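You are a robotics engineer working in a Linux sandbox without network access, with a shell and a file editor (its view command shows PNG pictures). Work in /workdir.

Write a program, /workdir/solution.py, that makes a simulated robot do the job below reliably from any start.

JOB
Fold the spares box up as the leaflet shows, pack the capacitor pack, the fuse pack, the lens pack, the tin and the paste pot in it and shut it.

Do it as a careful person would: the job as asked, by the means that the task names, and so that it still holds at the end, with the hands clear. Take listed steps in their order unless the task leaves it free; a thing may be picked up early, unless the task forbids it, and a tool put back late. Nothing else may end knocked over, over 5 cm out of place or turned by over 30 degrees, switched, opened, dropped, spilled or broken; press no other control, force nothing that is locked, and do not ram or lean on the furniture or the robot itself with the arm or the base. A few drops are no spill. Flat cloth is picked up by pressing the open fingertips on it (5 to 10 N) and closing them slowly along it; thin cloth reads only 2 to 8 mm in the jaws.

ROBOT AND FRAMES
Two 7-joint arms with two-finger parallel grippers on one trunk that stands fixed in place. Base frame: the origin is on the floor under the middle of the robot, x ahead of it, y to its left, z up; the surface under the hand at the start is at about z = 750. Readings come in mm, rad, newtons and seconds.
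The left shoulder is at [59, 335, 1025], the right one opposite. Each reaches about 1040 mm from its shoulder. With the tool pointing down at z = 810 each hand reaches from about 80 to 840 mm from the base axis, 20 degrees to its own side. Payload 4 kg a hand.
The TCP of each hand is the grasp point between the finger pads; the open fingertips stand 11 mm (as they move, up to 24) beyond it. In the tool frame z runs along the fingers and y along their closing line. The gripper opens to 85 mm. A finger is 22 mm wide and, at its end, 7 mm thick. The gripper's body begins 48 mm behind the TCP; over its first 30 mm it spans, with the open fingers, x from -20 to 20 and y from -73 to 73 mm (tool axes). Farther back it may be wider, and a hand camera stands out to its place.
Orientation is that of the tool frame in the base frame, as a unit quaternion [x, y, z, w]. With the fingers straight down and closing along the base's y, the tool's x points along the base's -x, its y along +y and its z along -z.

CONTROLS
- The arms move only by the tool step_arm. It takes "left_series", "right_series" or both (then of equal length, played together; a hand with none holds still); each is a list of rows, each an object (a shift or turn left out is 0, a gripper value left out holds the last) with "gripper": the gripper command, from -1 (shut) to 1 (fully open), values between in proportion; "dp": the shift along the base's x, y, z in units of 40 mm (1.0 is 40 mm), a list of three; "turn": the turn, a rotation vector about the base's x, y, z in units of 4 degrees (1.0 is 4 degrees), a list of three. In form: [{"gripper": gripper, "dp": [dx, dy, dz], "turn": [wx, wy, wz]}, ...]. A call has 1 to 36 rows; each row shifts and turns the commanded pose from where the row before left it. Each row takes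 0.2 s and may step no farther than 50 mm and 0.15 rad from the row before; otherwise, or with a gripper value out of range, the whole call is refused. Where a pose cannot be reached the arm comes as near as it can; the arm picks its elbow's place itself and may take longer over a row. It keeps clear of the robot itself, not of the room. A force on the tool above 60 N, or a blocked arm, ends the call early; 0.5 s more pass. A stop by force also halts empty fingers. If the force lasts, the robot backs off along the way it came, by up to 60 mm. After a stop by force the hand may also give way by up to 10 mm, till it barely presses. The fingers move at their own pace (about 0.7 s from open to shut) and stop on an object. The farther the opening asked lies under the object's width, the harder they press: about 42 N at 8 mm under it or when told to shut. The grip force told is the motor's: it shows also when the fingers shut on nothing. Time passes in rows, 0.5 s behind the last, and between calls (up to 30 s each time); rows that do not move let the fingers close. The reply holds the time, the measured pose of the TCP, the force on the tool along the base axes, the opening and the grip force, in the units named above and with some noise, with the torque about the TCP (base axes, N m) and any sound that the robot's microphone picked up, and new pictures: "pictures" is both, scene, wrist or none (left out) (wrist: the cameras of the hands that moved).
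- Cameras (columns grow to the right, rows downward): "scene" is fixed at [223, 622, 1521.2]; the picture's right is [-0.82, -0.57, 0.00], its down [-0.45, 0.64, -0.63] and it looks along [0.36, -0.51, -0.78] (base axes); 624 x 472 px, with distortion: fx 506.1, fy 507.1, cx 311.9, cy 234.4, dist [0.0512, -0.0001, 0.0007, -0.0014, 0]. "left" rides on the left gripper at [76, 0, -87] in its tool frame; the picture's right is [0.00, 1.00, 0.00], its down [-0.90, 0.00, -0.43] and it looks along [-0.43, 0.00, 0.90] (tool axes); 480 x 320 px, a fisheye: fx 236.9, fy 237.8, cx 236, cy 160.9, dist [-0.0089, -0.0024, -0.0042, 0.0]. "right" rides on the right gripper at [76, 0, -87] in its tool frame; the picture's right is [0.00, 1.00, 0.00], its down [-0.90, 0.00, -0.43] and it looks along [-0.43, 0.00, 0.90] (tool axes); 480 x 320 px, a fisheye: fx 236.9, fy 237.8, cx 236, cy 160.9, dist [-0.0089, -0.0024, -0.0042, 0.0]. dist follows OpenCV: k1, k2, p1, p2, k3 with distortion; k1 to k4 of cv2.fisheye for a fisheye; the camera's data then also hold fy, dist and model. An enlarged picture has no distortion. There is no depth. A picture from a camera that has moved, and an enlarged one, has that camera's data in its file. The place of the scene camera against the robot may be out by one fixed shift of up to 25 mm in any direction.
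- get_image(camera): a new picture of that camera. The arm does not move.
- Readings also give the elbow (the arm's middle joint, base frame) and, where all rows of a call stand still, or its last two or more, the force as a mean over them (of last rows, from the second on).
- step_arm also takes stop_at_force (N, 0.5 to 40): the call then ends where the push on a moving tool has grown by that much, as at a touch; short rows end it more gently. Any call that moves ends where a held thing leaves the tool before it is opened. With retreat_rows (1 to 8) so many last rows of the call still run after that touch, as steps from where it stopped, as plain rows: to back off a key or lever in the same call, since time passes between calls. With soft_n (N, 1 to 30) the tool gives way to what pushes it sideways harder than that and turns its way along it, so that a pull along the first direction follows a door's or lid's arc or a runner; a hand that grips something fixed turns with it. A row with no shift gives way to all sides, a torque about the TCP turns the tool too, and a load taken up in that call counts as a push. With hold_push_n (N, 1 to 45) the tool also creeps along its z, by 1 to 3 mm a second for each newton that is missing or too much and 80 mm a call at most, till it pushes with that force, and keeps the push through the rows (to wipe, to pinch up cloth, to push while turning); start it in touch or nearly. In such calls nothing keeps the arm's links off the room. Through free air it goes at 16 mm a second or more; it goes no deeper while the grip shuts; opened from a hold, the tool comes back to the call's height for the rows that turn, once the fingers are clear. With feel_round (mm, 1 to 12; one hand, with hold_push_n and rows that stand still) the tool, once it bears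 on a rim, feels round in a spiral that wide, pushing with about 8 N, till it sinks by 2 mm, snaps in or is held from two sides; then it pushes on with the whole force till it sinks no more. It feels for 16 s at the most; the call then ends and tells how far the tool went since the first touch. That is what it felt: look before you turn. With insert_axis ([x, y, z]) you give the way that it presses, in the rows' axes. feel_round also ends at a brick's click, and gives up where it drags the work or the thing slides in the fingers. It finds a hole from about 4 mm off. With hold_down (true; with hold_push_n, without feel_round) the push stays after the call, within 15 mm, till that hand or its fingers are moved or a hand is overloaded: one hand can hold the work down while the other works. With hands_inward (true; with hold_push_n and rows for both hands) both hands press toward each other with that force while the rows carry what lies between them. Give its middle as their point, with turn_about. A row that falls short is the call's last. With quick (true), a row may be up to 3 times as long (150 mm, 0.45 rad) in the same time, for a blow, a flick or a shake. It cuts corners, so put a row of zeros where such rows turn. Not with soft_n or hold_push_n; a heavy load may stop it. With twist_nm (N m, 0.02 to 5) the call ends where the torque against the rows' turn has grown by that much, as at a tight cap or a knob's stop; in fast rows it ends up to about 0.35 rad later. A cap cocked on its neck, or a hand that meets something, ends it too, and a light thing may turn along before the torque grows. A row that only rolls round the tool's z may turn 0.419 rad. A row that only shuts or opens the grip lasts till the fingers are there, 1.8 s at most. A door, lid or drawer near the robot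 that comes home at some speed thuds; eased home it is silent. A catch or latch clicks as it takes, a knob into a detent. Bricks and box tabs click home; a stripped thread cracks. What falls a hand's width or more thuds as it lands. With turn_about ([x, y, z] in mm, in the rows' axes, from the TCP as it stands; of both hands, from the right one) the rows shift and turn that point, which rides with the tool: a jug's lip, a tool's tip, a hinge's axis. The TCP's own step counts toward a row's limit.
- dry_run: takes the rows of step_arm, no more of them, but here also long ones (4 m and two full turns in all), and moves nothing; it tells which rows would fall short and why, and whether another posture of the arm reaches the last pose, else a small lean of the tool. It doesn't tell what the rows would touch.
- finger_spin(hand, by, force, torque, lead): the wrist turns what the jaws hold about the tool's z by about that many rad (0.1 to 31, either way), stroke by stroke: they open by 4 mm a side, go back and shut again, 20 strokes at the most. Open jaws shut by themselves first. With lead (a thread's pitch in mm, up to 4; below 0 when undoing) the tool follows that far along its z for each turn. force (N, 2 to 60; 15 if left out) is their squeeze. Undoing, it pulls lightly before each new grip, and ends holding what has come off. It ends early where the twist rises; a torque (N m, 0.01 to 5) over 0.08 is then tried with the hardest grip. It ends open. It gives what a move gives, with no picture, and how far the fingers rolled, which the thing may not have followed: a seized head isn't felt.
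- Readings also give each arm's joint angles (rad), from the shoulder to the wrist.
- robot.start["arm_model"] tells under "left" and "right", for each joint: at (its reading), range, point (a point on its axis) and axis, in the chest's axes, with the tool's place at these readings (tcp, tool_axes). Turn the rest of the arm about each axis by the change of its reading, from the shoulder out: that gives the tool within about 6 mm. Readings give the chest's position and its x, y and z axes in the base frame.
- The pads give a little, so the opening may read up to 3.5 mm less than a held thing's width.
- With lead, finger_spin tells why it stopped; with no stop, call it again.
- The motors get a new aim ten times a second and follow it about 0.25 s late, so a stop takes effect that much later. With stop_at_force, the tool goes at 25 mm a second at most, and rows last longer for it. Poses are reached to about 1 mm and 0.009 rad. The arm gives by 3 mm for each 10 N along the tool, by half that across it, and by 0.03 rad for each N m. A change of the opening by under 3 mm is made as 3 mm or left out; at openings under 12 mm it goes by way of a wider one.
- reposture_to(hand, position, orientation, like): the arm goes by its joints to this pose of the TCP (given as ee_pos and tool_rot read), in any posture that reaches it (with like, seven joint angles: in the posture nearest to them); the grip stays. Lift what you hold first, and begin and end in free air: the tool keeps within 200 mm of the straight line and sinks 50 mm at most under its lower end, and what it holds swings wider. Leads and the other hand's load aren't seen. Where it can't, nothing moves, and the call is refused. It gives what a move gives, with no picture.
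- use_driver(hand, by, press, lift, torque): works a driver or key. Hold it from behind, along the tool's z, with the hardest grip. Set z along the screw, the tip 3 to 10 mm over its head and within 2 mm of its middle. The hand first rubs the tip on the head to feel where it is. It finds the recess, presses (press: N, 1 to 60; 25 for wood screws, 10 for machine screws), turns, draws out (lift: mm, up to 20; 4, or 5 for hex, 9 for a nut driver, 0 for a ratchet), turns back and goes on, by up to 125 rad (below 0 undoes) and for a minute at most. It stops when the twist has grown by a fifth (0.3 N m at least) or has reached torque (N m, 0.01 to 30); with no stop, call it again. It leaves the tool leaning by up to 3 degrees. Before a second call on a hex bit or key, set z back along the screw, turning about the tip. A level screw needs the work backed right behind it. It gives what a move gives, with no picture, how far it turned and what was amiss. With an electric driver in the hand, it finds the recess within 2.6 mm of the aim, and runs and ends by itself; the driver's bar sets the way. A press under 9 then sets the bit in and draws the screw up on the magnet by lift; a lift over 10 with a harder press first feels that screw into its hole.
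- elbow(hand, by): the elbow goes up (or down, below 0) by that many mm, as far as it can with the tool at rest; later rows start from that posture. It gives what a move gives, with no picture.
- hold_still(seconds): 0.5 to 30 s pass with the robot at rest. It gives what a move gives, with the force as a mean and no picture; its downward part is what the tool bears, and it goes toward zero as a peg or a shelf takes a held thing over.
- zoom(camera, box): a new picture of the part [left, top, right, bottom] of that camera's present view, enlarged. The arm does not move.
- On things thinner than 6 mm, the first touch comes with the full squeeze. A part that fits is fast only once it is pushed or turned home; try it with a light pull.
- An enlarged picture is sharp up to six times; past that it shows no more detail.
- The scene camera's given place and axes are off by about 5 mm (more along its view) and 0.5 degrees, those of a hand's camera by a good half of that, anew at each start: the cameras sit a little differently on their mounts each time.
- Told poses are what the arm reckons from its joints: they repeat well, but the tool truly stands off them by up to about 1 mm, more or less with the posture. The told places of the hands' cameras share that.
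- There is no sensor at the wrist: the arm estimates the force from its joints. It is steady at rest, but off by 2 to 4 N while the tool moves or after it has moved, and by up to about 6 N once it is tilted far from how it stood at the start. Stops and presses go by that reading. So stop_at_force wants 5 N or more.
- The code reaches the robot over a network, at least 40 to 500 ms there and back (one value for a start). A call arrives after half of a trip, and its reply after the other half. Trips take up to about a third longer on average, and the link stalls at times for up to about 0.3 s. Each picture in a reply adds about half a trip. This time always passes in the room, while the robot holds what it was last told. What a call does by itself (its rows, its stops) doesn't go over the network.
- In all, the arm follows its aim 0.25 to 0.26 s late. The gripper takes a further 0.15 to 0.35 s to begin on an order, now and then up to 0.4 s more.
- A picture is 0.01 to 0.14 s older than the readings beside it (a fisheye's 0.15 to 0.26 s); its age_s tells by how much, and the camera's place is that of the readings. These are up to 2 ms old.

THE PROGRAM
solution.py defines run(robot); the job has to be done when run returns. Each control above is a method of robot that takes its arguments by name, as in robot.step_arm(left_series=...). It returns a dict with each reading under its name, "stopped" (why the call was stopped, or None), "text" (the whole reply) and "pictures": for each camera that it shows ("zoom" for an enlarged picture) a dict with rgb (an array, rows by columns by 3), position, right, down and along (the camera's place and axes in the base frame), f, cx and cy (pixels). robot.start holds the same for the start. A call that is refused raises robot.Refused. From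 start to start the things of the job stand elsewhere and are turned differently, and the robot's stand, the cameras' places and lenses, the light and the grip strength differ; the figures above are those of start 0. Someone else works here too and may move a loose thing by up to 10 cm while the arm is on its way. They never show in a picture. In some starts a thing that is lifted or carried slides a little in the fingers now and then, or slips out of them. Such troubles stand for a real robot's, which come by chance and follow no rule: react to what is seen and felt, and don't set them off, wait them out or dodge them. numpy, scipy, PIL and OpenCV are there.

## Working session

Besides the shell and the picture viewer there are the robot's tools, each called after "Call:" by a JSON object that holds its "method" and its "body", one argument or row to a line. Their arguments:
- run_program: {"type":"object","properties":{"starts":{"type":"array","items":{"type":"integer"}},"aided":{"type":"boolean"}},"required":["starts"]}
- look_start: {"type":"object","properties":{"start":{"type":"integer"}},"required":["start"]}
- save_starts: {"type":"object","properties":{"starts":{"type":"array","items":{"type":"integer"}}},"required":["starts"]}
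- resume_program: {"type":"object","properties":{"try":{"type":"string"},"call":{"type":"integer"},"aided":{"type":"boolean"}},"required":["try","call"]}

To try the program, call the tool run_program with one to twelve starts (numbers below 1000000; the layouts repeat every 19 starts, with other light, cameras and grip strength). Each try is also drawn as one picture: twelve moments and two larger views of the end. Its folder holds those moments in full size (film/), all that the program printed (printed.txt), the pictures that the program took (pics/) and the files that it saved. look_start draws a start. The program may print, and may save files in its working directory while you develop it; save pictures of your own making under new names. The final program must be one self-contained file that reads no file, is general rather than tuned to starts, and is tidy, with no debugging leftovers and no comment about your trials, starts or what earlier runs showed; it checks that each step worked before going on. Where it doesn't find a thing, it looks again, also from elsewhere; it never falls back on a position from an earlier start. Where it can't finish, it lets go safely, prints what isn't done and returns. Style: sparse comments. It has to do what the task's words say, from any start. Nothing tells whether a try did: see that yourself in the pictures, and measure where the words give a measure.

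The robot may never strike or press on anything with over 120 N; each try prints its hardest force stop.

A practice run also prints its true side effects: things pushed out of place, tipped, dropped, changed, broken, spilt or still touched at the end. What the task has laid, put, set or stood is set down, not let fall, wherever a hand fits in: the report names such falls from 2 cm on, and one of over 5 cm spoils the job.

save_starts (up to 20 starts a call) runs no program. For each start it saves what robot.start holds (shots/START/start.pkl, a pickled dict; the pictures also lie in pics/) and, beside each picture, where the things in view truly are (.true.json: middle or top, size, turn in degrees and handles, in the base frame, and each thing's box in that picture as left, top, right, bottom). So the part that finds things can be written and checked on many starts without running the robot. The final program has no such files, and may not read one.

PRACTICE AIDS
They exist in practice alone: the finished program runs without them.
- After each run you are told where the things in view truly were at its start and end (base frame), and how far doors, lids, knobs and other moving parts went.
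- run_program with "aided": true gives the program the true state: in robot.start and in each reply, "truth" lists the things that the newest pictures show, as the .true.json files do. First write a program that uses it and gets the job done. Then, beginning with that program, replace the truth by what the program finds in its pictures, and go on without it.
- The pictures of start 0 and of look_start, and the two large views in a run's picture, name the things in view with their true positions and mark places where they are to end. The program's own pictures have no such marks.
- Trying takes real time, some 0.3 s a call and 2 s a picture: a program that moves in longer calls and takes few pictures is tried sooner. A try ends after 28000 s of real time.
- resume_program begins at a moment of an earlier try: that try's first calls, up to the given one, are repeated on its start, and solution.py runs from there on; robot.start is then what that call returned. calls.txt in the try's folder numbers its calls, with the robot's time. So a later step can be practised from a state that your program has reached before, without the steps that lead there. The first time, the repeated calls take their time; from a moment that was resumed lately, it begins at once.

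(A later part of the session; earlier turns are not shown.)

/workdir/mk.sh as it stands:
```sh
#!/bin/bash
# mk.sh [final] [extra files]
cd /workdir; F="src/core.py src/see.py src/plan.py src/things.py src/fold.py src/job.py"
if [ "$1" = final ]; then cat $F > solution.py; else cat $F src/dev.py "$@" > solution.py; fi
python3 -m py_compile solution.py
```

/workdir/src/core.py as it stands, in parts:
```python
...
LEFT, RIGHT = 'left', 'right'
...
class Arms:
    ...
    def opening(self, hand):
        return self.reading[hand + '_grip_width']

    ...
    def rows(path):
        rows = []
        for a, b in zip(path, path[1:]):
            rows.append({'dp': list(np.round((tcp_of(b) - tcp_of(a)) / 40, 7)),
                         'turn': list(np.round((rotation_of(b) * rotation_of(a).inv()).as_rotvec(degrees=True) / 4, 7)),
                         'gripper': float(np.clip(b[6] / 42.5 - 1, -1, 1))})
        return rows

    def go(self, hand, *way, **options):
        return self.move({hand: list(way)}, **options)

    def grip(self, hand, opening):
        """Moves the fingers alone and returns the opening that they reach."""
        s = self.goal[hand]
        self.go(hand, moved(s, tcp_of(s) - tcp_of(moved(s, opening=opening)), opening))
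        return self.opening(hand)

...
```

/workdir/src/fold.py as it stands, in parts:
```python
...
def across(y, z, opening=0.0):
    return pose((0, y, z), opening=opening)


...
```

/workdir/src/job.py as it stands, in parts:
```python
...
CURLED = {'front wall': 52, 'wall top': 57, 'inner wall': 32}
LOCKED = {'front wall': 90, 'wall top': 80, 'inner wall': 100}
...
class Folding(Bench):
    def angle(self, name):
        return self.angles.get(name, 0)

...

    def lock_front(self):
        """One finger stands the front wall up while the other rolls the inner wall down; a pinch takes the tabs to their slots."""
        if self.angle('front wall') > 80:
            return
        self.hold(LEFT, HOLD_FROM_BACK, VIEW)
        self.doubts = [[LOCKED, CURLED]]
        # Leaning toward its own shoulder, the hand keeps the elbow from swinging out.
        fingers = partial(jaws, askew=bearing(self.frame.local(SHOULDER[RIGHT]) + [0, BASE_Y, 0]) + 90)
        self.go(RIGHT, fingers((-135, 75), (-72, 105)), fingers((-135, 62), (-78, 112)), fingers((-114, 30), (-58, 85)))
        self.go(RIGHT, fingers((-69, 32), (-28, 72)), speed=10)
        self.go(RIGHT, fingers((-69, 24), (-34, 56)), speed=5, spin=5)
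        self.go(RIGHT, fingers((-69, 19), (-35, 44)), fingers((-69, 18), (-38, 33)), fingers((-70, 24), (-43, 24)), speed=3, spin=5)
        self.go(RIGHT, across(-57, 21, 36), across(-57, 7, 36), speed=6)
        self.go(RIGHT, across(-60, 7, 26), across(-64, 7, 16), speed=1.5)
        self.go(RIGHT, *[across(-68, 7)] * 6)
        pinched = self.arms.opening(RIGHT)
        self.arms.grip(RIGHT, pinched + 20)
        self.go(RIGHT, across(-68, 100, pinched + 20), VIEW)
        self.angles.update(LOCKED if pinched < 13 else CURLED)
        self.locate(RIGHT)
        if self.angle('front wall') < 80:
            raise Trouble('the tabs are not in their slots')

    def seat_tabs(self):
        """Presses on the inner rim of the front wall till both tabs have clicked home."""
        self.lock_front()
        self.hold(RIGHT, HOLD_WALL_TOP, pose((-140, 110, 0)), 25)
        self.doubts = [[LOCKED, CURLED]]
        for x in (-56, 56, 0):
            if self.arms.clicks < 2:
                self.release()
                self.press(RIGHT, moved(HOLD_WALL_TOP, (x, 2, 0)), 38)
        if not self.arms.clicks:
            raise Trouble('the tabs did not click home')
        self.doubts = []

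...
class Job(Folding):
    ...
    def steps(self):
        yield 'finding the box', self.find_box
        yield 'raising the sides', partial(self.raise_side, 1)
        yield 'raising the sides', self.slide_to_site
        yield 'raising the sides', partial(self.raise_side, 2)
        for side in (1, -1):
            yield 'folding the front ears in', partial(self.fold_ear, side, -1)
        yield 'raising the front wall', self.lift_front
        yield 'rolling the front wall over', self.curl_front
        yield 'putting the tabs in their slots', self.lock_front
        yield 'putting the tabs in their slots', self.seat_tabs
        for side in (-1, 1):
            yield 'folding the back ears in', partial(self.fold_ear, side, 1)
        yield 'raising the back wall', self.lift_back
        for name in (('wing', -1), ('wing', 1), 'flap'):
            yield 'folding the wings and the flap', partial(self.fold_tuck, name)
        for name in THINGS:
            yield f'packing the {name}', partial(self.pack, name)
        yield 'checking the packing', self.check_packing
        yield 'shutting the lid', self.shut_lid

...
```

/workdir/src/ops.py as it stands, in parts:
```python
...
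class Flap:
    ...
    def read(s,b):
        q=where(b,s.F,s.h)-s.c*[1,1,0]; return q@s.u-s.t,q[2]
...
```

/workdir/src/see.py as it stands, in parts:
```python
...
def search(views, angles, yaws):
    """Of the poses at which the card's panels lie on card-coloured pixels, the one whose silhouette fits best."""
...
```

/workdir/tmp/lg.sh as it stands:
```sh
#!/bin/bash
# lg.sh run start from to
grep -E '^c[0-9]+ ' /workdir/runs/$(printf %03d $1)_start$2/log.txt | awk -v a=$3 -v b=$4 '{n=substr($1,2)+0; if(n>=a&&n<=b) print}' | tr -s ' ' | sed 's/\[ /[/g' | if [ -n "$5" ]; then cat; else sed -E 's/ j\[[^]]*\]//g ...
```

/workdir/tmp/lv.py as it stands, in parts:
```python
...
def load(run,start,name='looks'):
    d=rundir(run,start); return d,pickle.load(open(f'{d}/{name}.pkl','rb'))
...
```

```bash
cd /workdir; tmp/lg.sh 51 121 144 182 | sed 's/t[0-9.]* \[.*| //' | tr '\n' ';' | cut -c1-2600; echo; echo; tmp/lg.sh 51 118 148 159| sed 's/t[0-9.]* \[.*| //' | tr '\n' ';'; echo; echo; tmp/lg.sh 51 118 182 205| sed 's/t[0-9.]* \[.*| //' | tr '\n' ';'; echo; for d in runs/04[689]_start* runs/051_start*; do echo -n "${d##*/} $(grep -A3 '^lock_front' $d/out.txt | grep -o 'err.*wt 80.*' | head -1) $(grep -A6 '^seat_tabs' $d/out.txt | grep -o "c[0-9]* t[0-9]*: \['heard.*" | tr '\n' ' ') $(grep -m1 '^seat_tabs' $d/out.txt | cut -d' ' -f3,6-)"; echo; done | tr -s ' '
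```

```text
c144 [19.4 -119.9 119.9] w0.0 F[-1.9 1.1 0.4];c145 [-0.6 -87.7 60.9] w78.9 F[-1.9 -0.8 2.1];c146 [-0.8 -53.3 54.5] w58.5 F[-2.1 -6.8 4.3];c147 [-0.7 -56.7 43.2] w48.3 F[-1.8 -4.2 7.3];c148 [-1.1 -59.3 23. ] w29.1 F[-2.2 -5.5 0.6];c149 [-0.7 -56.7 7. ] w36.9 F[-0.8 3. 2. ];c150 [-0.4 -62.6 5.7] w23.1 F[-1.2 4.8 -1. ];c151 [-0.4 -67.2 6.6] w13.5 F[-2.3 3.6 -1.6];c152 [-0. -68. 7.5] w33.3 F[-1.2 1.4 -0.7];c153 [19.3 -119.6 120.1] w0.0 F[-2.1 1.6 -0.5];c154 [19.1 -119.5 119.3] w0.0 F[-2. 2.1 -0.2];c155 [19.1 -119.5 119.3] w0.0 F[-2. 2.1 -0.2];c156 [17.8 -117.7 119.1] w0.0 F[-2.1 2.2 -0.2];c157 [-1. -63.9 74.4] w0.0 F[0.6 -0.1 0.7];c158 [-1. -63.9 74.5] w0.0 F[-1.5 0.4 -0.2];c159 [-1. -64.1 74.4] w0.0 F[-1.6 0.6 -0.2];c160 [-1. -64.1 74.4] w0.0 F[-1.6 0.6 -0.2];c161 [-1. -64.1 74.4] w0.0 F[-1.6 0.6 -0.2];c162 [-0.2 -64.8 58.2] w0.0 F[-2.1 1.4 1.8];c163 [-1. -63.9 49.3] w0.0 F[-3.2 -2.9 17.9];c164 [-1. -64.2 49.3] w0.0 F[-3.6 -1.5 21.2];c165 [-1. -64.1 49.2] w0.0 F[-3.3 -1.3 25.6];c166 [-2.2 -68. 64.3] w0.0 F[0.5 1.4 -0.6];c167 [-56.5 -62.7 58. ] w0.0 F[0.7 0.5 1. ];c168 [-56.7 -61.1 48.7] w0.0 F[-3.2 -4.3 23.7];c169 [-56.7 -61. 48.3] w0.0 F[-1.5 -4.4 32.3];c170 [-56.6 -61.5 48. ] w0.0 F[-1.1 -2.4 37.1];c171 [-59.9 -67.6 57.8] w0.0 F[-0.4 1.4 -0.9];c172 [54.5 -62.2 57.9] w0.0 F[-1.9 2. 0.9];c173 [54.8 -61.6 48.7] w0.0 F[-6.3 -4. 21.1];c174 [55. -61.8 48.3] w0.0 F[-3.9 -4.1 30.5];c175 [55. -61.6 48.3] w0.0 F[-3.1 -0.1 32.6];c176 [55.2 -61.7 48.2] w0.0 F[-3.2 -0.6 36.4];c177 [51.3 -70.1 53. ] w0.0 F[-1.6 2.1 0.5];c178 [-1. -62.8 58.4] w0.0 F[0. 1.4 -0.2];c179 [-1.1 -61.6 48.8] w0.0 F[-4.6 -5. 21.4];c180 [-1. -61.7 48.4] w0.0 F[-3.2 -3.6 31. ];c181 [-1.2 -61.6 48.4] w0.0 F[-1.9 -1.2 33.8];c182 [-1.3 -61.5 48.4] w0.0 F[-2.1 -0. 36.3];


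c148 [20.6 -120.2 120.3] w0.0 F[0.9 0.6 3.3];c149 [0.6 -89. 60.6] w78.4 F[-0.4 -0.9 1.6];c150 [0.7 -51.8 54.3] w58.5 F[0.9 -4.5 2.9];c151 [0.6 -55.2 42.1] w47.9 F[1.3 -4.2 2.5];c152 [-0.1 -57.4 24.8] w28.7 F[-1.1 -2.7 2.7];c153 [0. -56.2 7.4] w36.7 F[0. 2.3 2.3];c154 [0.4 -60.8 6.6] w22.8 F[-0.2 6.3 0. ];c155 [0.4 -64.1 6.8] w16.3 F[0.7 8.4 -0.3];c156 [-0.1 -63.9 9.4] w36.4 F[-0.2 1.4 3.4];c157 [20. -120. 119.8] w0.0 F[-0.4 2.3 1.8];c158 [20.6 -120.3 119.5] w0.0 F[0.4 2.2 0.8];c159 [20.6 -120.3 119.5] w0.0 F[0.4 2.2 0.8];

c182 [20.8 -121. 119.3] w0.0 F[0.6 1.1 0.7];c183 [19.1 -121.6 119.3] w0.0 F[0.2 1.1 1.9];c184 [18.9 -121.7 119.5] w0.0 F[0.2 1.1 2. ];c185 [18.7 -121.9 119.6] w0.0 F[0.2 1.2 1.9];c186 [1.2 -88.2 58.4] w78.4 F[1.6 -1.3 1.7];c187 [1.3 -52.1 53.9] w58.8 F[1. -5.3 3.4];c188 [1.3 -55. 42. ] w48.5 F[1.5 -5.1 4.4];c189 [0.4 -58.5 22.7] w27.5 F[-0.8 -3.5 3.9];c190 [0.6 -56.9 6. ] w36.7 F[1.5 0.1 0.5];c191 [1.1 -63.4 5.4] w19.2 F[-1. 2.7 0.9];c192 [1.2 -68.1 6. ] w9.2 F[-0.2 2.6 3.2];c193 [1.5 -68.6 6.6] w29.2 F[-0.3 0.9 3.1];c194 [20.9 -119.6 118.8] w0.0 F[2.6 3.1 0.3];c195 [21.2 -120.7 119.5] w0.0 F[2.6 1.5 1.1];c196 [21.2 -120.7 119.5] w0.0 F[2.6 1.5 1.1];c197 [20.6 -119.9 119.2] w0.0 F[3.3 1.7 1.2];c198 [1.3 -65.4 74.1] w0.0 F[1.7 -1. 0.2];c199 [1.4 -65.2 73.8] w0.0 F[2.2 -0.2 -0.2];c200 [1.2 -65.3 73.8] w0.0 F[2.2 -0.2 -0.1];c201 [1.2 -65.3 73.8] w0.0 F[2.2 -0.2 -0.1];c202 [1.2 -65.3 73.8] w0.0 F[2.2 -0.2 -0.1];c203 [1.1 -65.8 57.3] w0.0 F[-1.9 1. -0.9];c204 [1.2 -63.7 47.4] w0.0 F[-1. -3.2 13.4];c205 [1.2 -63.6 47.3] w0.0 F[-2.7 -2.2 19. ];
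046_start1 err [-0.1 -0.7] 0.3 fw 89/90 wt 80/79 iw 100/100 (0.2s) c162 t313: ['heard: click, click'] c155 [472. 82.] -9
046_start10 c221 t414: ['heard: click, click', 'hardest press of base, trunk or arm so far: 62 N'] c214 [500. 126.] -3
046_start11 err [ 1.2 -1.4] 0.2 fw 90/90 wt 80/79 iw 100/100 (0.3s) c163 t275: ['heard: click, click'] c156 [453. 169.] -39
046_start13 err [-2.4 -0.1] -0.1 fw 89/90 wt 80/78 iw 100/101 (0.2s) c160 t319: ['heard: click, click'] c152 [439. 152.] -15
046_start2 err [ 0.3 -1.4] -0.1 fw 92/90 wt 80/79 iw 100/100 (0.2s) c161 t273: ['heard: click, click'] c153 [472. 81.] -10
046_start3 err [-0.8 -0.2] 0.2 fw 88/90 wt 80/79 iw 100/100 (0.2s) c168 t294: ['heard: click, click'] c160 [458. 120.] -14
046_start4 
046_start6 err [ 0.8 -0.9] -0.0 fw 93/90 wt 80/70 iw 100/108 (0.2s) c159 [455. 153.] -40
046_start7 
046_start8 err [-0.3 -0.8] -0.2 fw 89/90 wt 80/78 iw 100/101 (0.2s) c163 t287: ['heard: click, click'] c156 [460. 152.] -15
048_start14 err [-0.1 -1. ] 0.4 fw 91/90 wt 80/79 iw 100/100 (0.2s) c162 t275: ['heard: click, click'] c154 [476. 65.] -4
048_start15 err [ 1. -0.5] 0.1 fw 90/90 wt 80/79 iw 100/100 (0.2s) c160 t305: ['heard: click, click'] c152 [446. 138.] -15
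048_start17 err [-0.4 -2.4] 0.2 fw 88/90 wt 80/79 iw 100/100 (0.2s) c167 t347: ['heard: click, click'] c159 [476. 64.] -4
048_start18 err [-0.2 -1.4] 0.4 fw 90/90 wt 80/80 iw 100/99 (0.2s) c167 t316: ['heard: click, click'] c160 [470. 84.] -10
048_start29 err [ 0.3 -1.2] 0.5 fw 90/90 wt 80/78 iw 100/100 (0.2s) c161 t308: ['heard: click, click'] c154 [497. 117.] -9
048_start4 err [-0.3 -0.5] 0.2 fw 90/90 wt 80/78 iw 100/100 (0.2s) c169 t313: ['heard: click, click'] c162 [491. 77.] -23
048_start6 err [ 0.8 -0.6] -0.3 fw 93/90 wt 80/80 iw 100/99 (0.2s) c168 t305: ['heard: click, click'] c160 [458. 153.] -40
048_start7 err [-0.3 -0.7] 0.2 fw 89/90 wt 80/78 iw 100/101 (0.3s) c164 t274: ['heard: click, click'] c157 [475. 80.] -14
049_start100 err [-0.1 -1.1] 0.2 fw 89/90 wt 80/79 iw 100/100 (0.2s) c158 t276: ['heard: click, click'] c150 [438. 165.] -9
049_start101 err [-0.6 -0.6] 0.4 fw 89/90 wt 80/78 iw 100/100 (0.3s) c168 t297: ['heard: click, click'] c161 [453. 153.] -38
049_start102 err [-0.5 -1.5] 0.2 fw 90/90 wt 80/79 iw 100/100 (0.3s) c193 t380: ['heard: click, click'] c185 [476. 70.] -4
049_start103 err [ 0.6 -0.9] 0.3 fw 91/90 wt 80/79 iw 100/100 (0.3s) c162 t303: ['heard: click, click'] c154 [457. 158.] -15
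049_start104 err [ 0.2 -0.5] -0.0 fw 90/90 wt 80/79 iw 100/100 (0.2s) c161 t289: ['heard: click, click'] c154 [471. 84.] -9
049_start105 err [ 0.4 -1.2] 0.6 fw 90/90 wt 80/78 iw 100/101 (0.3s) c162 t285: ['heard: click, click'] c154 [496. 116.] -9
049_start106 err [ 1.4 -0.1] -0.2 fw 89/90 wt 80/79 iw 100/100 (0.2s) c164 t344: ['heard: click, click'] c156 [453. 170.] -39
049_start107 err [ 0.5 -1.2] 0.2 fw 91/90 wt 80/80 iw 100/99 (0.2s) c161 t289: ['heard: click, click'] c153 [453. 142.] -39
049_start108 err [ 0.6 -0.9] 0.1 fw 91/90 wt 80/78 iw 100/100 (0.2s) c161 t301: ['heard: click, click'] c153 [440. 149.] -15
049_start109 err [ 0.4 -1.4] 0.5 fw 93/90 wt 80/80 iw 100/99 (0.3s) c164 t328: ['heard: click, click'] c156 [479. 64.] -4
051_start110 err [-0.3 -1.2] 0.3 fw 89/90 wt 80/78 iw 100/100 (0.2s) c163 t300: ['heard: click, click'] c156 [446. 143.] -14
051_start111 err [-1.8 -0.6] 0.4 fw 87/90 wt 80/80 iw 100/99 (0.3s) c190 t349: ['heard: click, click'] c182 [475. 91.] -19
051_start112 err [-0.6 -0.8] 0.2 fw 88/90 wt 80/79 iw 100/100 (0.3s) c164 t293: ['heard: click, click'] c157 [477. 94.] -19
051_start113 err [-0.8 -1.3] 0.4 fw 89/90 wt 80/78 iw 100/100 (0.3s) c167 t352: ['heard: click, click'] c159 [478. 92.] -19
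051_start114 err [ 0.4 -0.6] 0.5 fw 90/90 wt 80/79 iw 100/100 (0.3s) c163 t350: ['heard: click, click'] c155 [476. 156.] -29
051_start115 err [ 0.2 -1.4] 0.2 fw 90/90 wt 80/79 iw 100/100 (0.3s) c164 t288: ['heard: click, click'] c156 [476. 91.] -19
051_start116 
051_start118 err [ 1.3 -1. ] 0.2 fw 90/90 wt 80/79 iw 100/100 (0.2s) c204 t363: ['heard: click, click'] c196 [468. 134.] -19
051_start121 err [ 1.3 -1. ] 0.2 fw 92/90 wt 80/70 iw 100/107 (0.4s) c270 t464: ['heard: click, click'] c155 [479. 90.] -19
051_start124 err [ 0.1 -1.1] 0.3 fw 90/90 wt 80/78 iw 100/101 (0.2s) c163 t293: ['heard: click, click'] c156 [502. 118.] -13
```

```bash
cd /workdir; cat > tmp/pin.py <<'E'
import re,sys,glob,numpy as np
for run in sys.argv[1:]:
  for d in sorted(glob.glob('runs/%03d_start*'%int(run))):
    step=''; rows=[]; err=''
    for l in open(d+'/log.txt'):
        m=re.match(r'## ([a-z_]+)\S*.* s\d+ c\d+ t',l)
        if m: step=m.group(1)
        m=re.search(r'err \[([^]]*)\]',l)
        if m: err=m.group(1).split()
        m=re.match(r'(c\d+) .*\| \[([^]]*)\] w(\S+) F\[([^]]*)\]',l)
        if m: rows.append((m[1],step,np.array(m[2].split(),float),float(m[3]),np.array(m[4].split(),float),err))
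    low=[r[2][2] for r in rows if r[1]=='lift_front' and r[2][2]<2]
    for i,r in enumerate(rows[:-3]):
        if r[1] in('lock_front','seat_tabs') and 34<r[3]<39 and r[2][2]<9 and rows[i-1][2][2]>15:
            print(d[5:],'tbl %.1f'%low[0],'erry',r[5][1],' | '.join('y%.1f z%.1f w%.1f Fy%.0f Fz%.0f'%(q[2][1],q[2][2],q[3],q[4][1],q[4][2]) for q in rows[i:i+3]),'JAM' if rows[i+2][3]>11 else '')
E
python3 tmp/pin.py 42 46 48 49 51
```

```text
042_start0 tbl 0.4 erry -2.6 y-56.1 z6.9 w37.0 Fy2 Fz3 | y-62.9 z6.4 w15.8 Fy6 Fz-0 | y-65.3 z6.7 w9.2 Fy8 Fz0 
042_start16 tbl -0.3 erry -3.3 y-55.7 z6.2 w36.7 Fy1 Fz2 | y-63.1 z5.9 w20.9 Fy2 Fz3 | y-69.8 z4.6 w9.2 Fy-1 Fz1 
042_start5 tbl -0.5 erry -4.3 y-55.3 z6.6 w36.8 Fy4 Fz1 | y-63.3 z6.0 w20.0 Fy1 Fz-1 | y-68.7 z5.3 w9.2 Fy-2 Fz1 
042_start9 tbl 0.1 erry -1.9 y-56.7 z7.4 w36.5 Fy2 Fz1 | y-61.9 z4.7 w17.6 Fy7 Fz-0 | y-65.7 z5.3 w9.1 Fy5 Fz-0 
046_start1 tbl -0.3 erry -0.9 y-56.5 z7.2 w35.9 Fy1 Fz0 | y-63.1 z6.0 w17.6 Fy3 Fz-1 | y-67.2 z6.4 w9.2 Fy2 Fz-1 
046_start10 tbl -0.4 erry 0.4 y-56.9 z7.2 w36.5 Fy1 Fz-0 | y-61.6 z5.8 w24.0 Fy7 Fz1 | y-68.7 z6.8 w9.3 Fy3 Fz-0 
046_start11 tbl -0.3 erry -1.1 y-55.5 z7.5 w36.4 Fy2 Fz1 | y-62.2 z5.2 w20.1 Fy2 Fz-1 | y-67.3 z5.9 w9.2 Fy1 Fz1 
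046_start13 tbl 0.1 erry -0.5 y-57.4 z8.0 w36.0 Fy2 Fz1 | y-62.7 z6.4 w18.4 Fy6 Fz0 | y-67.3 z7.2 w9.2 Fy4 Fz0 
046_start2 tbl -0.6 erry -0.5 y-56.7 z8.0 w36.0 Fy1 Fz3 | y-63.1 z5.8 w19.7 Fy3 Fz1 | y-68.2 z6.7 w9.2 Fy1 Fz2 
046_start3 tbl -0.2 erry -1.6 y-55.8 z5.6 w36.3 Fy2 Fz1 | y-61.5 z4.4 w20.1 Fy4 Fz-2 | y-66.8 z5.2 w9.2 Fy4 Fz-2 
046_start6 tbl 0.4 erry 0.7 y-55.1 z8.9 w38.0 Fy-2 Fz2 | y-61.8 z6.2 w24.4 Fy2 Fz-5 | y-67.5 z6.9 w12.7 Fy-3 Fz-0 JAM
046_start8 tbl -0.6 erry -2.4 y-55.8 z6.7 w36.8 Fy2 Fz-0 | y-62.4 z4.6 w17.2 Fy4 Fz-2 | y-66.8 z5.3 w9.2 Fy5 Fz-1 
048_start14 tbl -0.5 erry -0.7 y-55.9 z7.3 w36.4 Fy1 Fz2 | y-63.7 z6.0 w18.0 Fy2 Fz1 | y-67.6 z6.6 w9.2 Fy2 Fz-0 
048_start15 tbl -0.2 erry -0.1 y-56.0 z7.8 w36.3 Fy2 Fz2 | y-63.8 z6.4 w19.2 Fy3 Fz-2 | y-68.5 z7.2 w9.3 Fy2 Fz1 
048_start17 tbl -0.7 erry -4.7 y-54.2 z7.2 w36.7 Fy4 Fz2 | y-59.4 z5.9 w19.9 Fy7 Fz0 | y-64.6 z6.6 w9.5 Fy5 Fz1 
048_start18 tbl -0.1 erry -0.8 y-57.3 z6.2 w36.5 Fy3 Fz2 | y-63.4 z4.8 w19.1 Fy5 Fz0 | y-68.2 z5.3 w9.3 Fy5 Fz0 
048_start29 tbl -0.1 erry -1.1 y-57.5 z6.5 w36.9 Fy1 Fz0 | y-63.1 z4.6 w18.3 Fy2 Fz-1 | y-67.7 z5.1 w9.3 Fy4 Fz-1 
048_start4 tbl -0.0 erry -1.4 y-56.7 z8.3 w36.4 Fy1 Fz0 | y-62.2 z5.5 w18.8 Fy4 Fz-0 | y-66.8 z6.1 w9.2 Fy4 Fz-0 
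048_start6 tbl 0.4 erry 0.6 y-56.2 z7.4 w36.8 Fy-1 Fz2 | y-62.9 z5.4 w22.4 Fy1 Fz-0 | y-69.3 z6.3 w9.6 Fy-3 Fz-1 
048_start7 tbl -0.2 erry -3.7 y-56.1 z6.4 w35.9 Fy2 Fz2 | y-60.7 z4.3 w17.9 Fy7 Fz0 | y-64.9 z4.9 w9.8 Fy6 Fz-0 
049_start100 tbl -0.2 erry -1.5 y-56.7 z6.0 w36.0 Fy1 Fz2 | y-61.9 z4.6 w18.4 Fy4 Fz-1 | y-66.8 z4.9 w9.2 Fy5 Fz-1 
049_start101 tbl -0.3 erry -2.9 y-55.5 z6.1 w36.8 Fy1 Fz0 | y-59.6 z3.6 w22.4 Fy0 Fz-0 | y-59.7 z3.6 w22.4 Fy-1 Fz-1 JAM
049_start103 tbl -0.6 erry 0.1 y-56.7 z7.1 w37.2 Fy1 Fz2 | y-62.3 z5.1 w21.7 Fy6 Fz1 | y-68.5 z5.9 w9.5 Fy4 Fz0 
049_start104 tbl -0.0 erry -0.7 y-56.6 z6.8 w36.4 Fy4 Fz-1 | y-63.9 z4.8 w17.9 Fy4 Fz-1 | y-68.0 z5.4 w9.2 Fy3 Fz-3 
049_start105 tbl -0.4 erry -2.5 y-55.8 z7.0 w36.8 Fy1 Fz1 | y-61.4 z5.1 w18.0 Fy3 Fz-1 | y-65.9 z5.5 w9.6 Fy5 Fz-2 
049_start106 tbl -0.5 erry 0.5 y-56.5 z6.1 w36.4 Fy1 Fz2 | y-63.1 z4.3 w21.6 Fy4 Fz-1 | y-69.0 z5.1 w9.4 Fy-1 Fz-1 
049_start107 tbl -0.4 erry -0.9 y-55.9 z5.9 w36.5 Fy1 Fz1 | y-62.5 z4.7 w21.1 Fy2 Fz2 | y-68.0 z5.0 w9.1 Fy-2 Fz1 
049_start108 tbl -0.2 erry 0. y-56.2 z6.6 w36.5 Fy2 Fz2 | y-63.4 z4.5 w18.4 Fy2 Fz0 | y-68.0 z4.7 w9.1 Fy3 Fz-4 
049_start109 tbl -0.2 erry -0.4 y-55.6 z7.0 w36.5 Fy3 Fz3 | y-62.3 z4.7 w20.4 Fy4 Fz0 | y-67.7 z5.1 w9.1 Fy3 Fz0 
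051_start110 tbl 0.1 erry -2.5 y-56.8 z5.9 w36.3 Fy1 Fz3 | y-61.7 z4.2 w18.9 Fy6 Fz1 | y-66.2 z4.6 w9.2 Fy7 Fz-1 
051_start111 tbl -0.0 erry -1.7 y-54.9 z5.9 w37.2 Fy2 Fz1 | y-59.7 z4.2 w22.1 Fy6 Fz-0 | y-65.8 z4.8 w9.2 Fy5 Fz-0 
051_start112 tbl -0.2 erry -1.5 y-56.8 z6.2 w36.5 Fy2 Fz4 | y-62.7 z4.0 w18.9 Fy4 Fz2 | y-67.2 z5.0 w9.2 Fy4 Fz2 
051_start113 tbl -0.2 erry -2. y-56.5 z6.7 w36.1 Fy2 Fz1 | y-61.4 z5.2 w18.9 Fy7 Fz0 | y-65.9 z5.9 w9.2 Fy7 Fz-3 
051_start114 tbl -0.3 erry -1.7 y-55.8 z6.3 w36.0 Fy3 Fz4 | y-62.5 z4.8 w18.0 Fy4 Fz2 | y-66.9 z5.3 w9.2 Fy4 Fz2 
051_start115 tbl -0.4 erry -2.3 y-55.7 z6.2 w36.9 Fy2 Fz4 | y-62.0 z4.1 w17.9 Fy4 Fz2 | y-66.7 z4.6 w9.1 Fy3 Fz0 
051_start118 tbl -0.9 erry -1.3 y-56.2 z7.4 w36.7 Fy2 Fz2 | y-60.8 z6.6 w22.8 Fy6 Fz0 | y-64.1 z6.8 w16.3 Fy8 Fz-0 JAM
051_start118 tbl -0.9 erry -0.5 y-56.9 z6.0 w36.7 Fy0 Fz0 | y-63.4 z5.4 w19.2 Fy3 Fz1 | y-68.1 z6.0 w9.2 Fy3 Fz3 
051_start121 tbl -0.6 erry 0.9 y-56.7 z7.0 w36.9 Fy3 Fz2 | y-62.6 z5.7 w23.1 Fy5 Fz-1 | y-67.2 z6.6 w13.5 Fy4 Fz-2 JAM
051_start121 tbl -0.6 erry -0.8 y-57.2 z7.4 w37.2 Fy-0 Fz4 | y-64.1 z6.0 w17.1 Fy1 Fz0 | y-68.1 z6.7 w9.3 Fy3 Fz-1 
051_start124 tbl -0.3 erry -2. y-56.7 z8.5 w36.5 Fy2 Fz3 | y-62.0 z5.6 w18.9 Fy5 Fz1 | y-66.4 z6.2 w9.1 Fy6 Fz-0 
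```

```bash
cd /workdir; python3 - <<'E'
def sub(f,a,b):
    s=open(f).read(); assert s.count(a)==1,(f,a,s.count(a)); open(f,'w').write(s.replace(a,b))
f='src/job.py'
sub(f,'''    def lock_front(self):
        """One finger stands the front wall up while the other rolls the inner wall down; a pinch takes the tabs to their slots."""
        if self.angle('front wall') > 80:
            return
''','''    def roll_front(self):
        """One finger stands the front wall up while the other rolls the inner wall down; a pinch takes the tabs to their slots."""
''')
sub(f,'''        self.go(RIGHT, across(-57, 21, 36), across(-57, 7, 36), speed=6)
        self.go(RIGHT, across(-60, 7, 26), across(-64, 7, 16), speed=1.5)
        self.go(RIGHT, *[across(-68, 7)] * 6)
        pinched = self.arms.opening(RIGHT)
''','''        self.go(RIGHT, across(-57, 21, 36), speed=6)
        # The higher the pinch, the sooner the tabs jam on the floor.
        for z in (6, 4.5, 3.5):
            self.go(RIGHT, across(-57, z, 36), speed=6)
            self.go(RIGHT, across(-60, z, 26), across(-64, z, 16), speed=1.5)
            self.go(RIGHT, *[across(-68, z)] * 6)
            pinched = self.arms.opening(RIGHT)
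            if pinched < 11:
                break
            self.arms.grip(RIGHT, 36)
''')
sub(f,'''        self.angles.update(LOCKED if pinched < 13 else CURLED)''','''        self.angles.update(LOCKED if pinched < 14 else CURLED)''')
sub(f,'''    def seat_tabs(self):
        """Presses on the inner rim of the front wall till both tabs have clicked home."""
        self.lock_front()
''','''    def lock_front(self):
        """Rolls the front wall over and presses on its inner rim till both tabs have clicked home."""
        if not self.arms.clicks:
            self.roll_front()
''')
sub(f,'''        yield 'putting the tabs in their slots', self.seat_tabs
''','')
E
cat tmp/res.py; cat tmp/mock.py | head -60
```

```text
# res.py run start step -> exp/resume.py
import sys,pickle,base64,zlib,glob,numpy as np
run,start,step=map(int,sys.argv[1:4]); d='/workdir/runs/%03d_start%d'%(run,start)
s=pickle.load(open(d+'/saved.pkl','rb'))[step]; s['room']=pickle.load(open(d+'/room.pkl','rb'))
open('/workdir/exp/resume.py','w').write("import base64,zlib\nSTATE['from']=%d; STATE['restore']=pickle.loads(zlib.decompress(base64.b64decode(%r)))\n"%(step,base64.b64encode(zlib.compress(pickle.dumps(s)))))
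print('call',s['calls'])
import sys,os,json,glob,pickle
os.makedirs('/workdir/tmp/m',exist_ok=True); os.chdir('/workdir/tmp/m'); sys.path.insert(0,'/workdir')
import solution as S, numpy as np, cv2
from scipy.spatial.transform import Rotation as R
class Mock:
    def __init__(s,start):
        s.start=start; s.r={k:v for k,v in start.items() if k!='pictures'}; s.r['text']=''; s.r['stopped']=None
    def step_arm(s,**k):
        s.r=dict(s.r)
        for h in S.HANDS:
            rows=k.get(h+'_series',[])
            for row in rows:
                assert np.linalg.norm(row['dp'])*40<=50 and np.linalg.norm(row['turn'])*4<=8.59,row
                s.r[h+'_ee_pos']=np.array(s.r[h+'_ee_pos'])+40*np.array(row['dp'])
                s.r[h+'_tool_rot']=(R.from_rotvec(np.radians(4*np.array(row['turn'])))*R.from_quat(s.r[h+'_tool_rot'])).as_quat()
                s.r[h+'_grip_width']=max(getattr(s,'w',1.0) if h=='right' else 1.0,(row['gripper']+1)*42.5)
            if rows: n=len(rows)
        s.r['time']+=0.2*n+0.8; return s.r
    class Refused(Exception): pass
    def elbow(s,hand,by): return s.r
    def hold_still(s,seconds): s.r['time']+=seconds; return s.r
PACK,CARRY=S.Job.pack,S.Job.carry_in
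def setup(n):
    T={}
    for f in glob.glob(f'/workdir/shots/{n}/pics/*.true.json'):
        for t in json.load(open(f))['things']: T[t['name']]=t
    rooms=sorted(f for f in glob.glob('/workdir/runs/*/room.pkl') if int(f.split('start')[1].split('/')[0])%19==n)
    def find(self):
        self.arms.clicks=2; b=T['spares box']; self.frame=S.Frame(*b['centre'][:2],b['yaw'])
        self.arms.look=lambda h:({},{}); S.Camera.balance=S.Camera.find_heel=lambda *a:None; S.View=lambda *a:None; self.survey()
        d=pickle.load(open(rooms[-1],'rb')) if rooms else {}
        self.room=S.Room.__new__(S.Room)
        if d.get('gap') is not None: vars(self.room).update(d); return
        X,Y=np.meshgrid(S.MAP_X,S.MAP_Y,indexing='ij'); self.room.far=700
        self.room.gap=np.minimum(730-X,np.min([np.hypot(X-T[k]['centre'][0],Y-T[k]['centre'][1])-45 for k in S.THINGS],axis=0)); self.room.free=np.minimum(X-260,self.room.gap)
    packed=set()
    def notice(self,views):
        for k in S.THINGS: self.places[k]=S.Frame(*self.frame.world((*S.THINGS[k][1],0))[:2],self.frame.yaw+90) if k in packed else S.Frame(*T[k]['centre'][:2],T[k]['yaw'])
    S.Job.notice=notice
    def pack(self,name):
        self.arms.robot.w=S.THINGS[name][0][0]; PACK(self,name); self.arms.robot.w=1
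    def carry_in(self,name,lean,span):
        CARRY(self,name,lean,span); packed.add(name)
        if lean or span>S.THINGS[name][0][0]: S.say("  lean",lean,span)
    S.Job.pack=pack; S.Job.carry_in=carry_in; S.Arms.raise_elbow=S.Arms.unflip=lambda *a:None; S.STATE['index']=-1
    S.Job.find_box=find; find.__name__='find_box'
    S.Job.locate=lambda self,*a,**k:setattr(self,'doubts',[])
    def press(self,hand,target,n): self.go(hand,S.moved(target,10*S.UP),target); self.holder=hand; self.held_at=target
    S.Job.press=press
    return Mock(pickle.load(open(f'/workdir/shots/{n}/start.pkl','rb')))
if __name__=='__main__':
  for n in map(int,sys.argv[1:]):
    lines=[]; S.say=lambda *a:lines.append(' '.join(map(str,a))); S.STATE['cl']=int(os.environ.get('CL',3))
    m=setup(n); S.run(m); step=''
    print('==',n,'t%.0f'%m.r['time'],[l.split(' at ')[1] for l in lines if l.startswith('fold_ear')][:1])
    for l in lines:
        if not l.startswith(' '): step=l.split(' s')[0]
        elif 'find_box' not in step or 'EASE' not in l: print('  ',step,l)
```

```bash
cd /workdir; sed -n "/^pack\['fuse/,/^pack\['tin/p" runs/051_start114/out.txt | cut -c1-200; tmp/lg.sh 51 114 305 316 | sed 's/t[0-9.]* \[.*| //'; python3 - <<'E'
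import pickle,numpy as np
I=pickle.load(open('/workdir/runs/051_start114/items.pkl','rb'))
for i,e in enumerate(I):
    t=e['truth'].get('lens pack')
    if t: print(i,e['shots'][0][1],np.round(t['centre']),t['yaw'])
E
```

```text
pack['fuse pack'] s17 c289 t606 at [481. 158.] -30
   i3 c293 cap 0.00  | fus 0.91 -1,0 | len 0.91 -0,-0 | tin 0.99 0,-0 | pas 0.91 -0,0
   #33 c300 lr q0.91 mv [ 0.  -0.4] 0.0 err [1.6 1.4] 0.3 wt 80/88 iw 100/91 (0.3s)
   i4 c307 cap 0.76 1,1 | fus 0.80 2,0 | len 0.57 3,1 | tin 0.14  | pas 0.25 
pack['lens pack'] s18 c307 t646 at [481. 158.] -30
   i5 c311 cap 0.00  | fus 0.06  | len 0.89 -0,1 | tin 0.99 0,-0 | pas 0.85 1,0
  TROUBLE c314: the lens pack is not in the jaws
   #34 c332 lrl q0.89 mv [-1.8 -1.9] -0.4 err [-0.4 -0.6] -0.4 wt 80/88 (1.7s)
pack['lens pack'] s18 c332 t700 at [478. 157.] -30
   i6 c339 cap 0.00  | fus 0.16  | len 0.85 0,1 | tin 1.00 -0,-1 | pas 0.71 1,-0
   i7 c342 cap 0.00  | fus 0.19  | len 0.87 -0,1 | tin 0.98 1,1 | pas 0.80 2,1
   #35 c349 lr q0.88 mv [1.8 1.6] 0.4 err [1.7 1.1] 0.4 wt 80/88 iw 100/91 (0.3s)
   i8 c356 cap 0.75 0,-0 | fus 0.77 1,-1 | len 0.86 0,0 | tin 0.16  | pas 0.36 -3,5
pack['tin'] s19 c356 t753 at [481. 157.] -30
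c305 [-53.4 -51.6 95.7] w36.0 F[-0.1 0.4 1.8]
c306 [-53.4 -51.5 95.3] w36.0 F[-0.1 -0.2 1.5]
c307 [-53.4 -51.5 95.3] w36.0 F[-0.1 -0.2 1.5]
c308 [-53.4 -51.5 95.4] w36.0 F[-0. -0.1 1.6]
c309 [238.6 -138.6 75.9] w48.8 F[-0.5 0.4 2. ]
c310 [238.3 -138.9 74.5] w48.8 F[-0.7 1.4 0.9]
c311 [238.3 -138.9 74.5] w48.8 F[-0.7 1.4 0.9]
c312 [224.9 -123.7 39.7] w48.8 F[0.9 0.4 1.1]
c313 [225.1 -123.3 13.9] w48.8 F[-0.8 0.2 2.4]
c314 [225.2 -123.1 11.5] w0.0 F[-0.9 0.3 2.3]
c315 [225.2 -123.1 11.4] w0.0 F[-0.8 0.2 2.3]
c316 [225.2 -123.5 130.5] w0.0 F[-0.3 -1.1 0.3]
0 269 [614. -64. 765.] 89.0
1 275 [614. -64. 765.] 89.0
2 289 [614. -64. 765.] 89.0
3 293 [614. -64. 765.] 89.0
4 307 [614. -64. 765.] 89.0
5 311 [614. -64. 765.] 89.0
6 336 [ 538. -109.  765.] 92.0
7 342 [ 538. -109.  765.] 92.0
8 356 [468. 134. 764.] 59.0
9 360 [468. 134. 764.] 59.0
10 374 [468. 134. 764.] 59.0
11 378 [468. 134. 764.] 59.0
12 392 [468. 134. 764.] 59.0
13 397 [468. 134. 764.] 59.0
```

```bash
cd /workdir; ./mk.sh; time python3 tmp/mock.py $(seq 0 18) 2>&1 | cut -c1-150 | grep -v "lean" | head -70
```

```text
== 0 t516 ['[475. 155.] -30']
   fold_tuck['flap']   EASE 2 right at 0 of 1 unpin_lid 1262
== 1 t524 ['[475.  90.] -20']
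== 2 t516 ['[460. 110.] -15']
== 3 t521 ['[455. 120.] -15']
== 4 t524 ['[465. 135.] -20']
== 5 t511 ['[435. 160.] -10']
   fold_ear[-1, -1]   EASE 3 right at 7 of 8 fold_ear 1136
   lift_front   EASE 3 right at 0 of 5 approach 869
== 6 t526 ['[450. 150.] -40']
   slide_to_site   CLEAR 2 at 2 of 5 slide_to_site 1108
   shut_lid   EASE -4 right at 0 of 1 shut_lid 1301
   shut_lid   EASE 0 right at 1 of 4 shut_lid 1308
== 7 t514 ['[475.  90.] -20']
   pack['fuse pack']   EASE 1 right at 2 of 5 pack 1418
== 8 t515 ['[455. 155.] -15']
== 9 t517 ['[460. 110.] -15']
== 10 t515 ['[500. 115.] -15']
== 11 t521 ['[445. 170.] -40']
== 12 t520 ['[450. 145.] -40']
   shut_lid   EASE -4 right at 0 of 1 shut_lid 1299
   shut_lid   EASE -12 right at 0 of 1 shut_lid 1301
   shut_lid   EASE -9 right at 1 of 4 shut_lid 1308
== 13 t516 ['[440. 150.] -15']
== 14 t520 ['[475.  90.] -20']
== 15 t509 ['[445. 140.] -15']
== 16 t522 ['[475.  90.] -20']
== 17 t532 ['[475.  90.] -20']
== 18 t528 ['[475.  90.] -20']
real	3m27.442s
user	3m22.773s
sys	0m2.509s
```

```bash
cd /workdir; grep -H CLEAR runs/04[689]_*/out.txt runs/051_*/out.txt | head; sed -n 1108p solution.py
```

```text
runs/046_start6/out.txt:  CLEAR -0 at 1 of 2 shut_lid 1260
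runs/046_start6/out.txt:  CLEAR -11 at 0 of 10 shut_lid 1261
runs/046_start6/out.txt:  CLEAR -1 at 1 of 2 shut_lid 1260
runs/046_start6/out.txt:  CLEAR -12 at 0 of 10 shut_lid 1261
runs/046_start6/out.txt:  CLEAR -1 at 1 of 2 shut_lid 1260
runs/046_start6/out.txt:  CLEAR -12 at 0 of 10 shut_lid 1261
runs/049_start101/out.txt:  CLEAR 3 at 2 of 3 press 858
runs/049_start101/out.txt:  CLEAR 1 at 0 of 1 hold 872
runs/049_start101/out.txt:  CLEAR 1 at 0 of 1 hold 872
            self.park(OTHER[hand])
```

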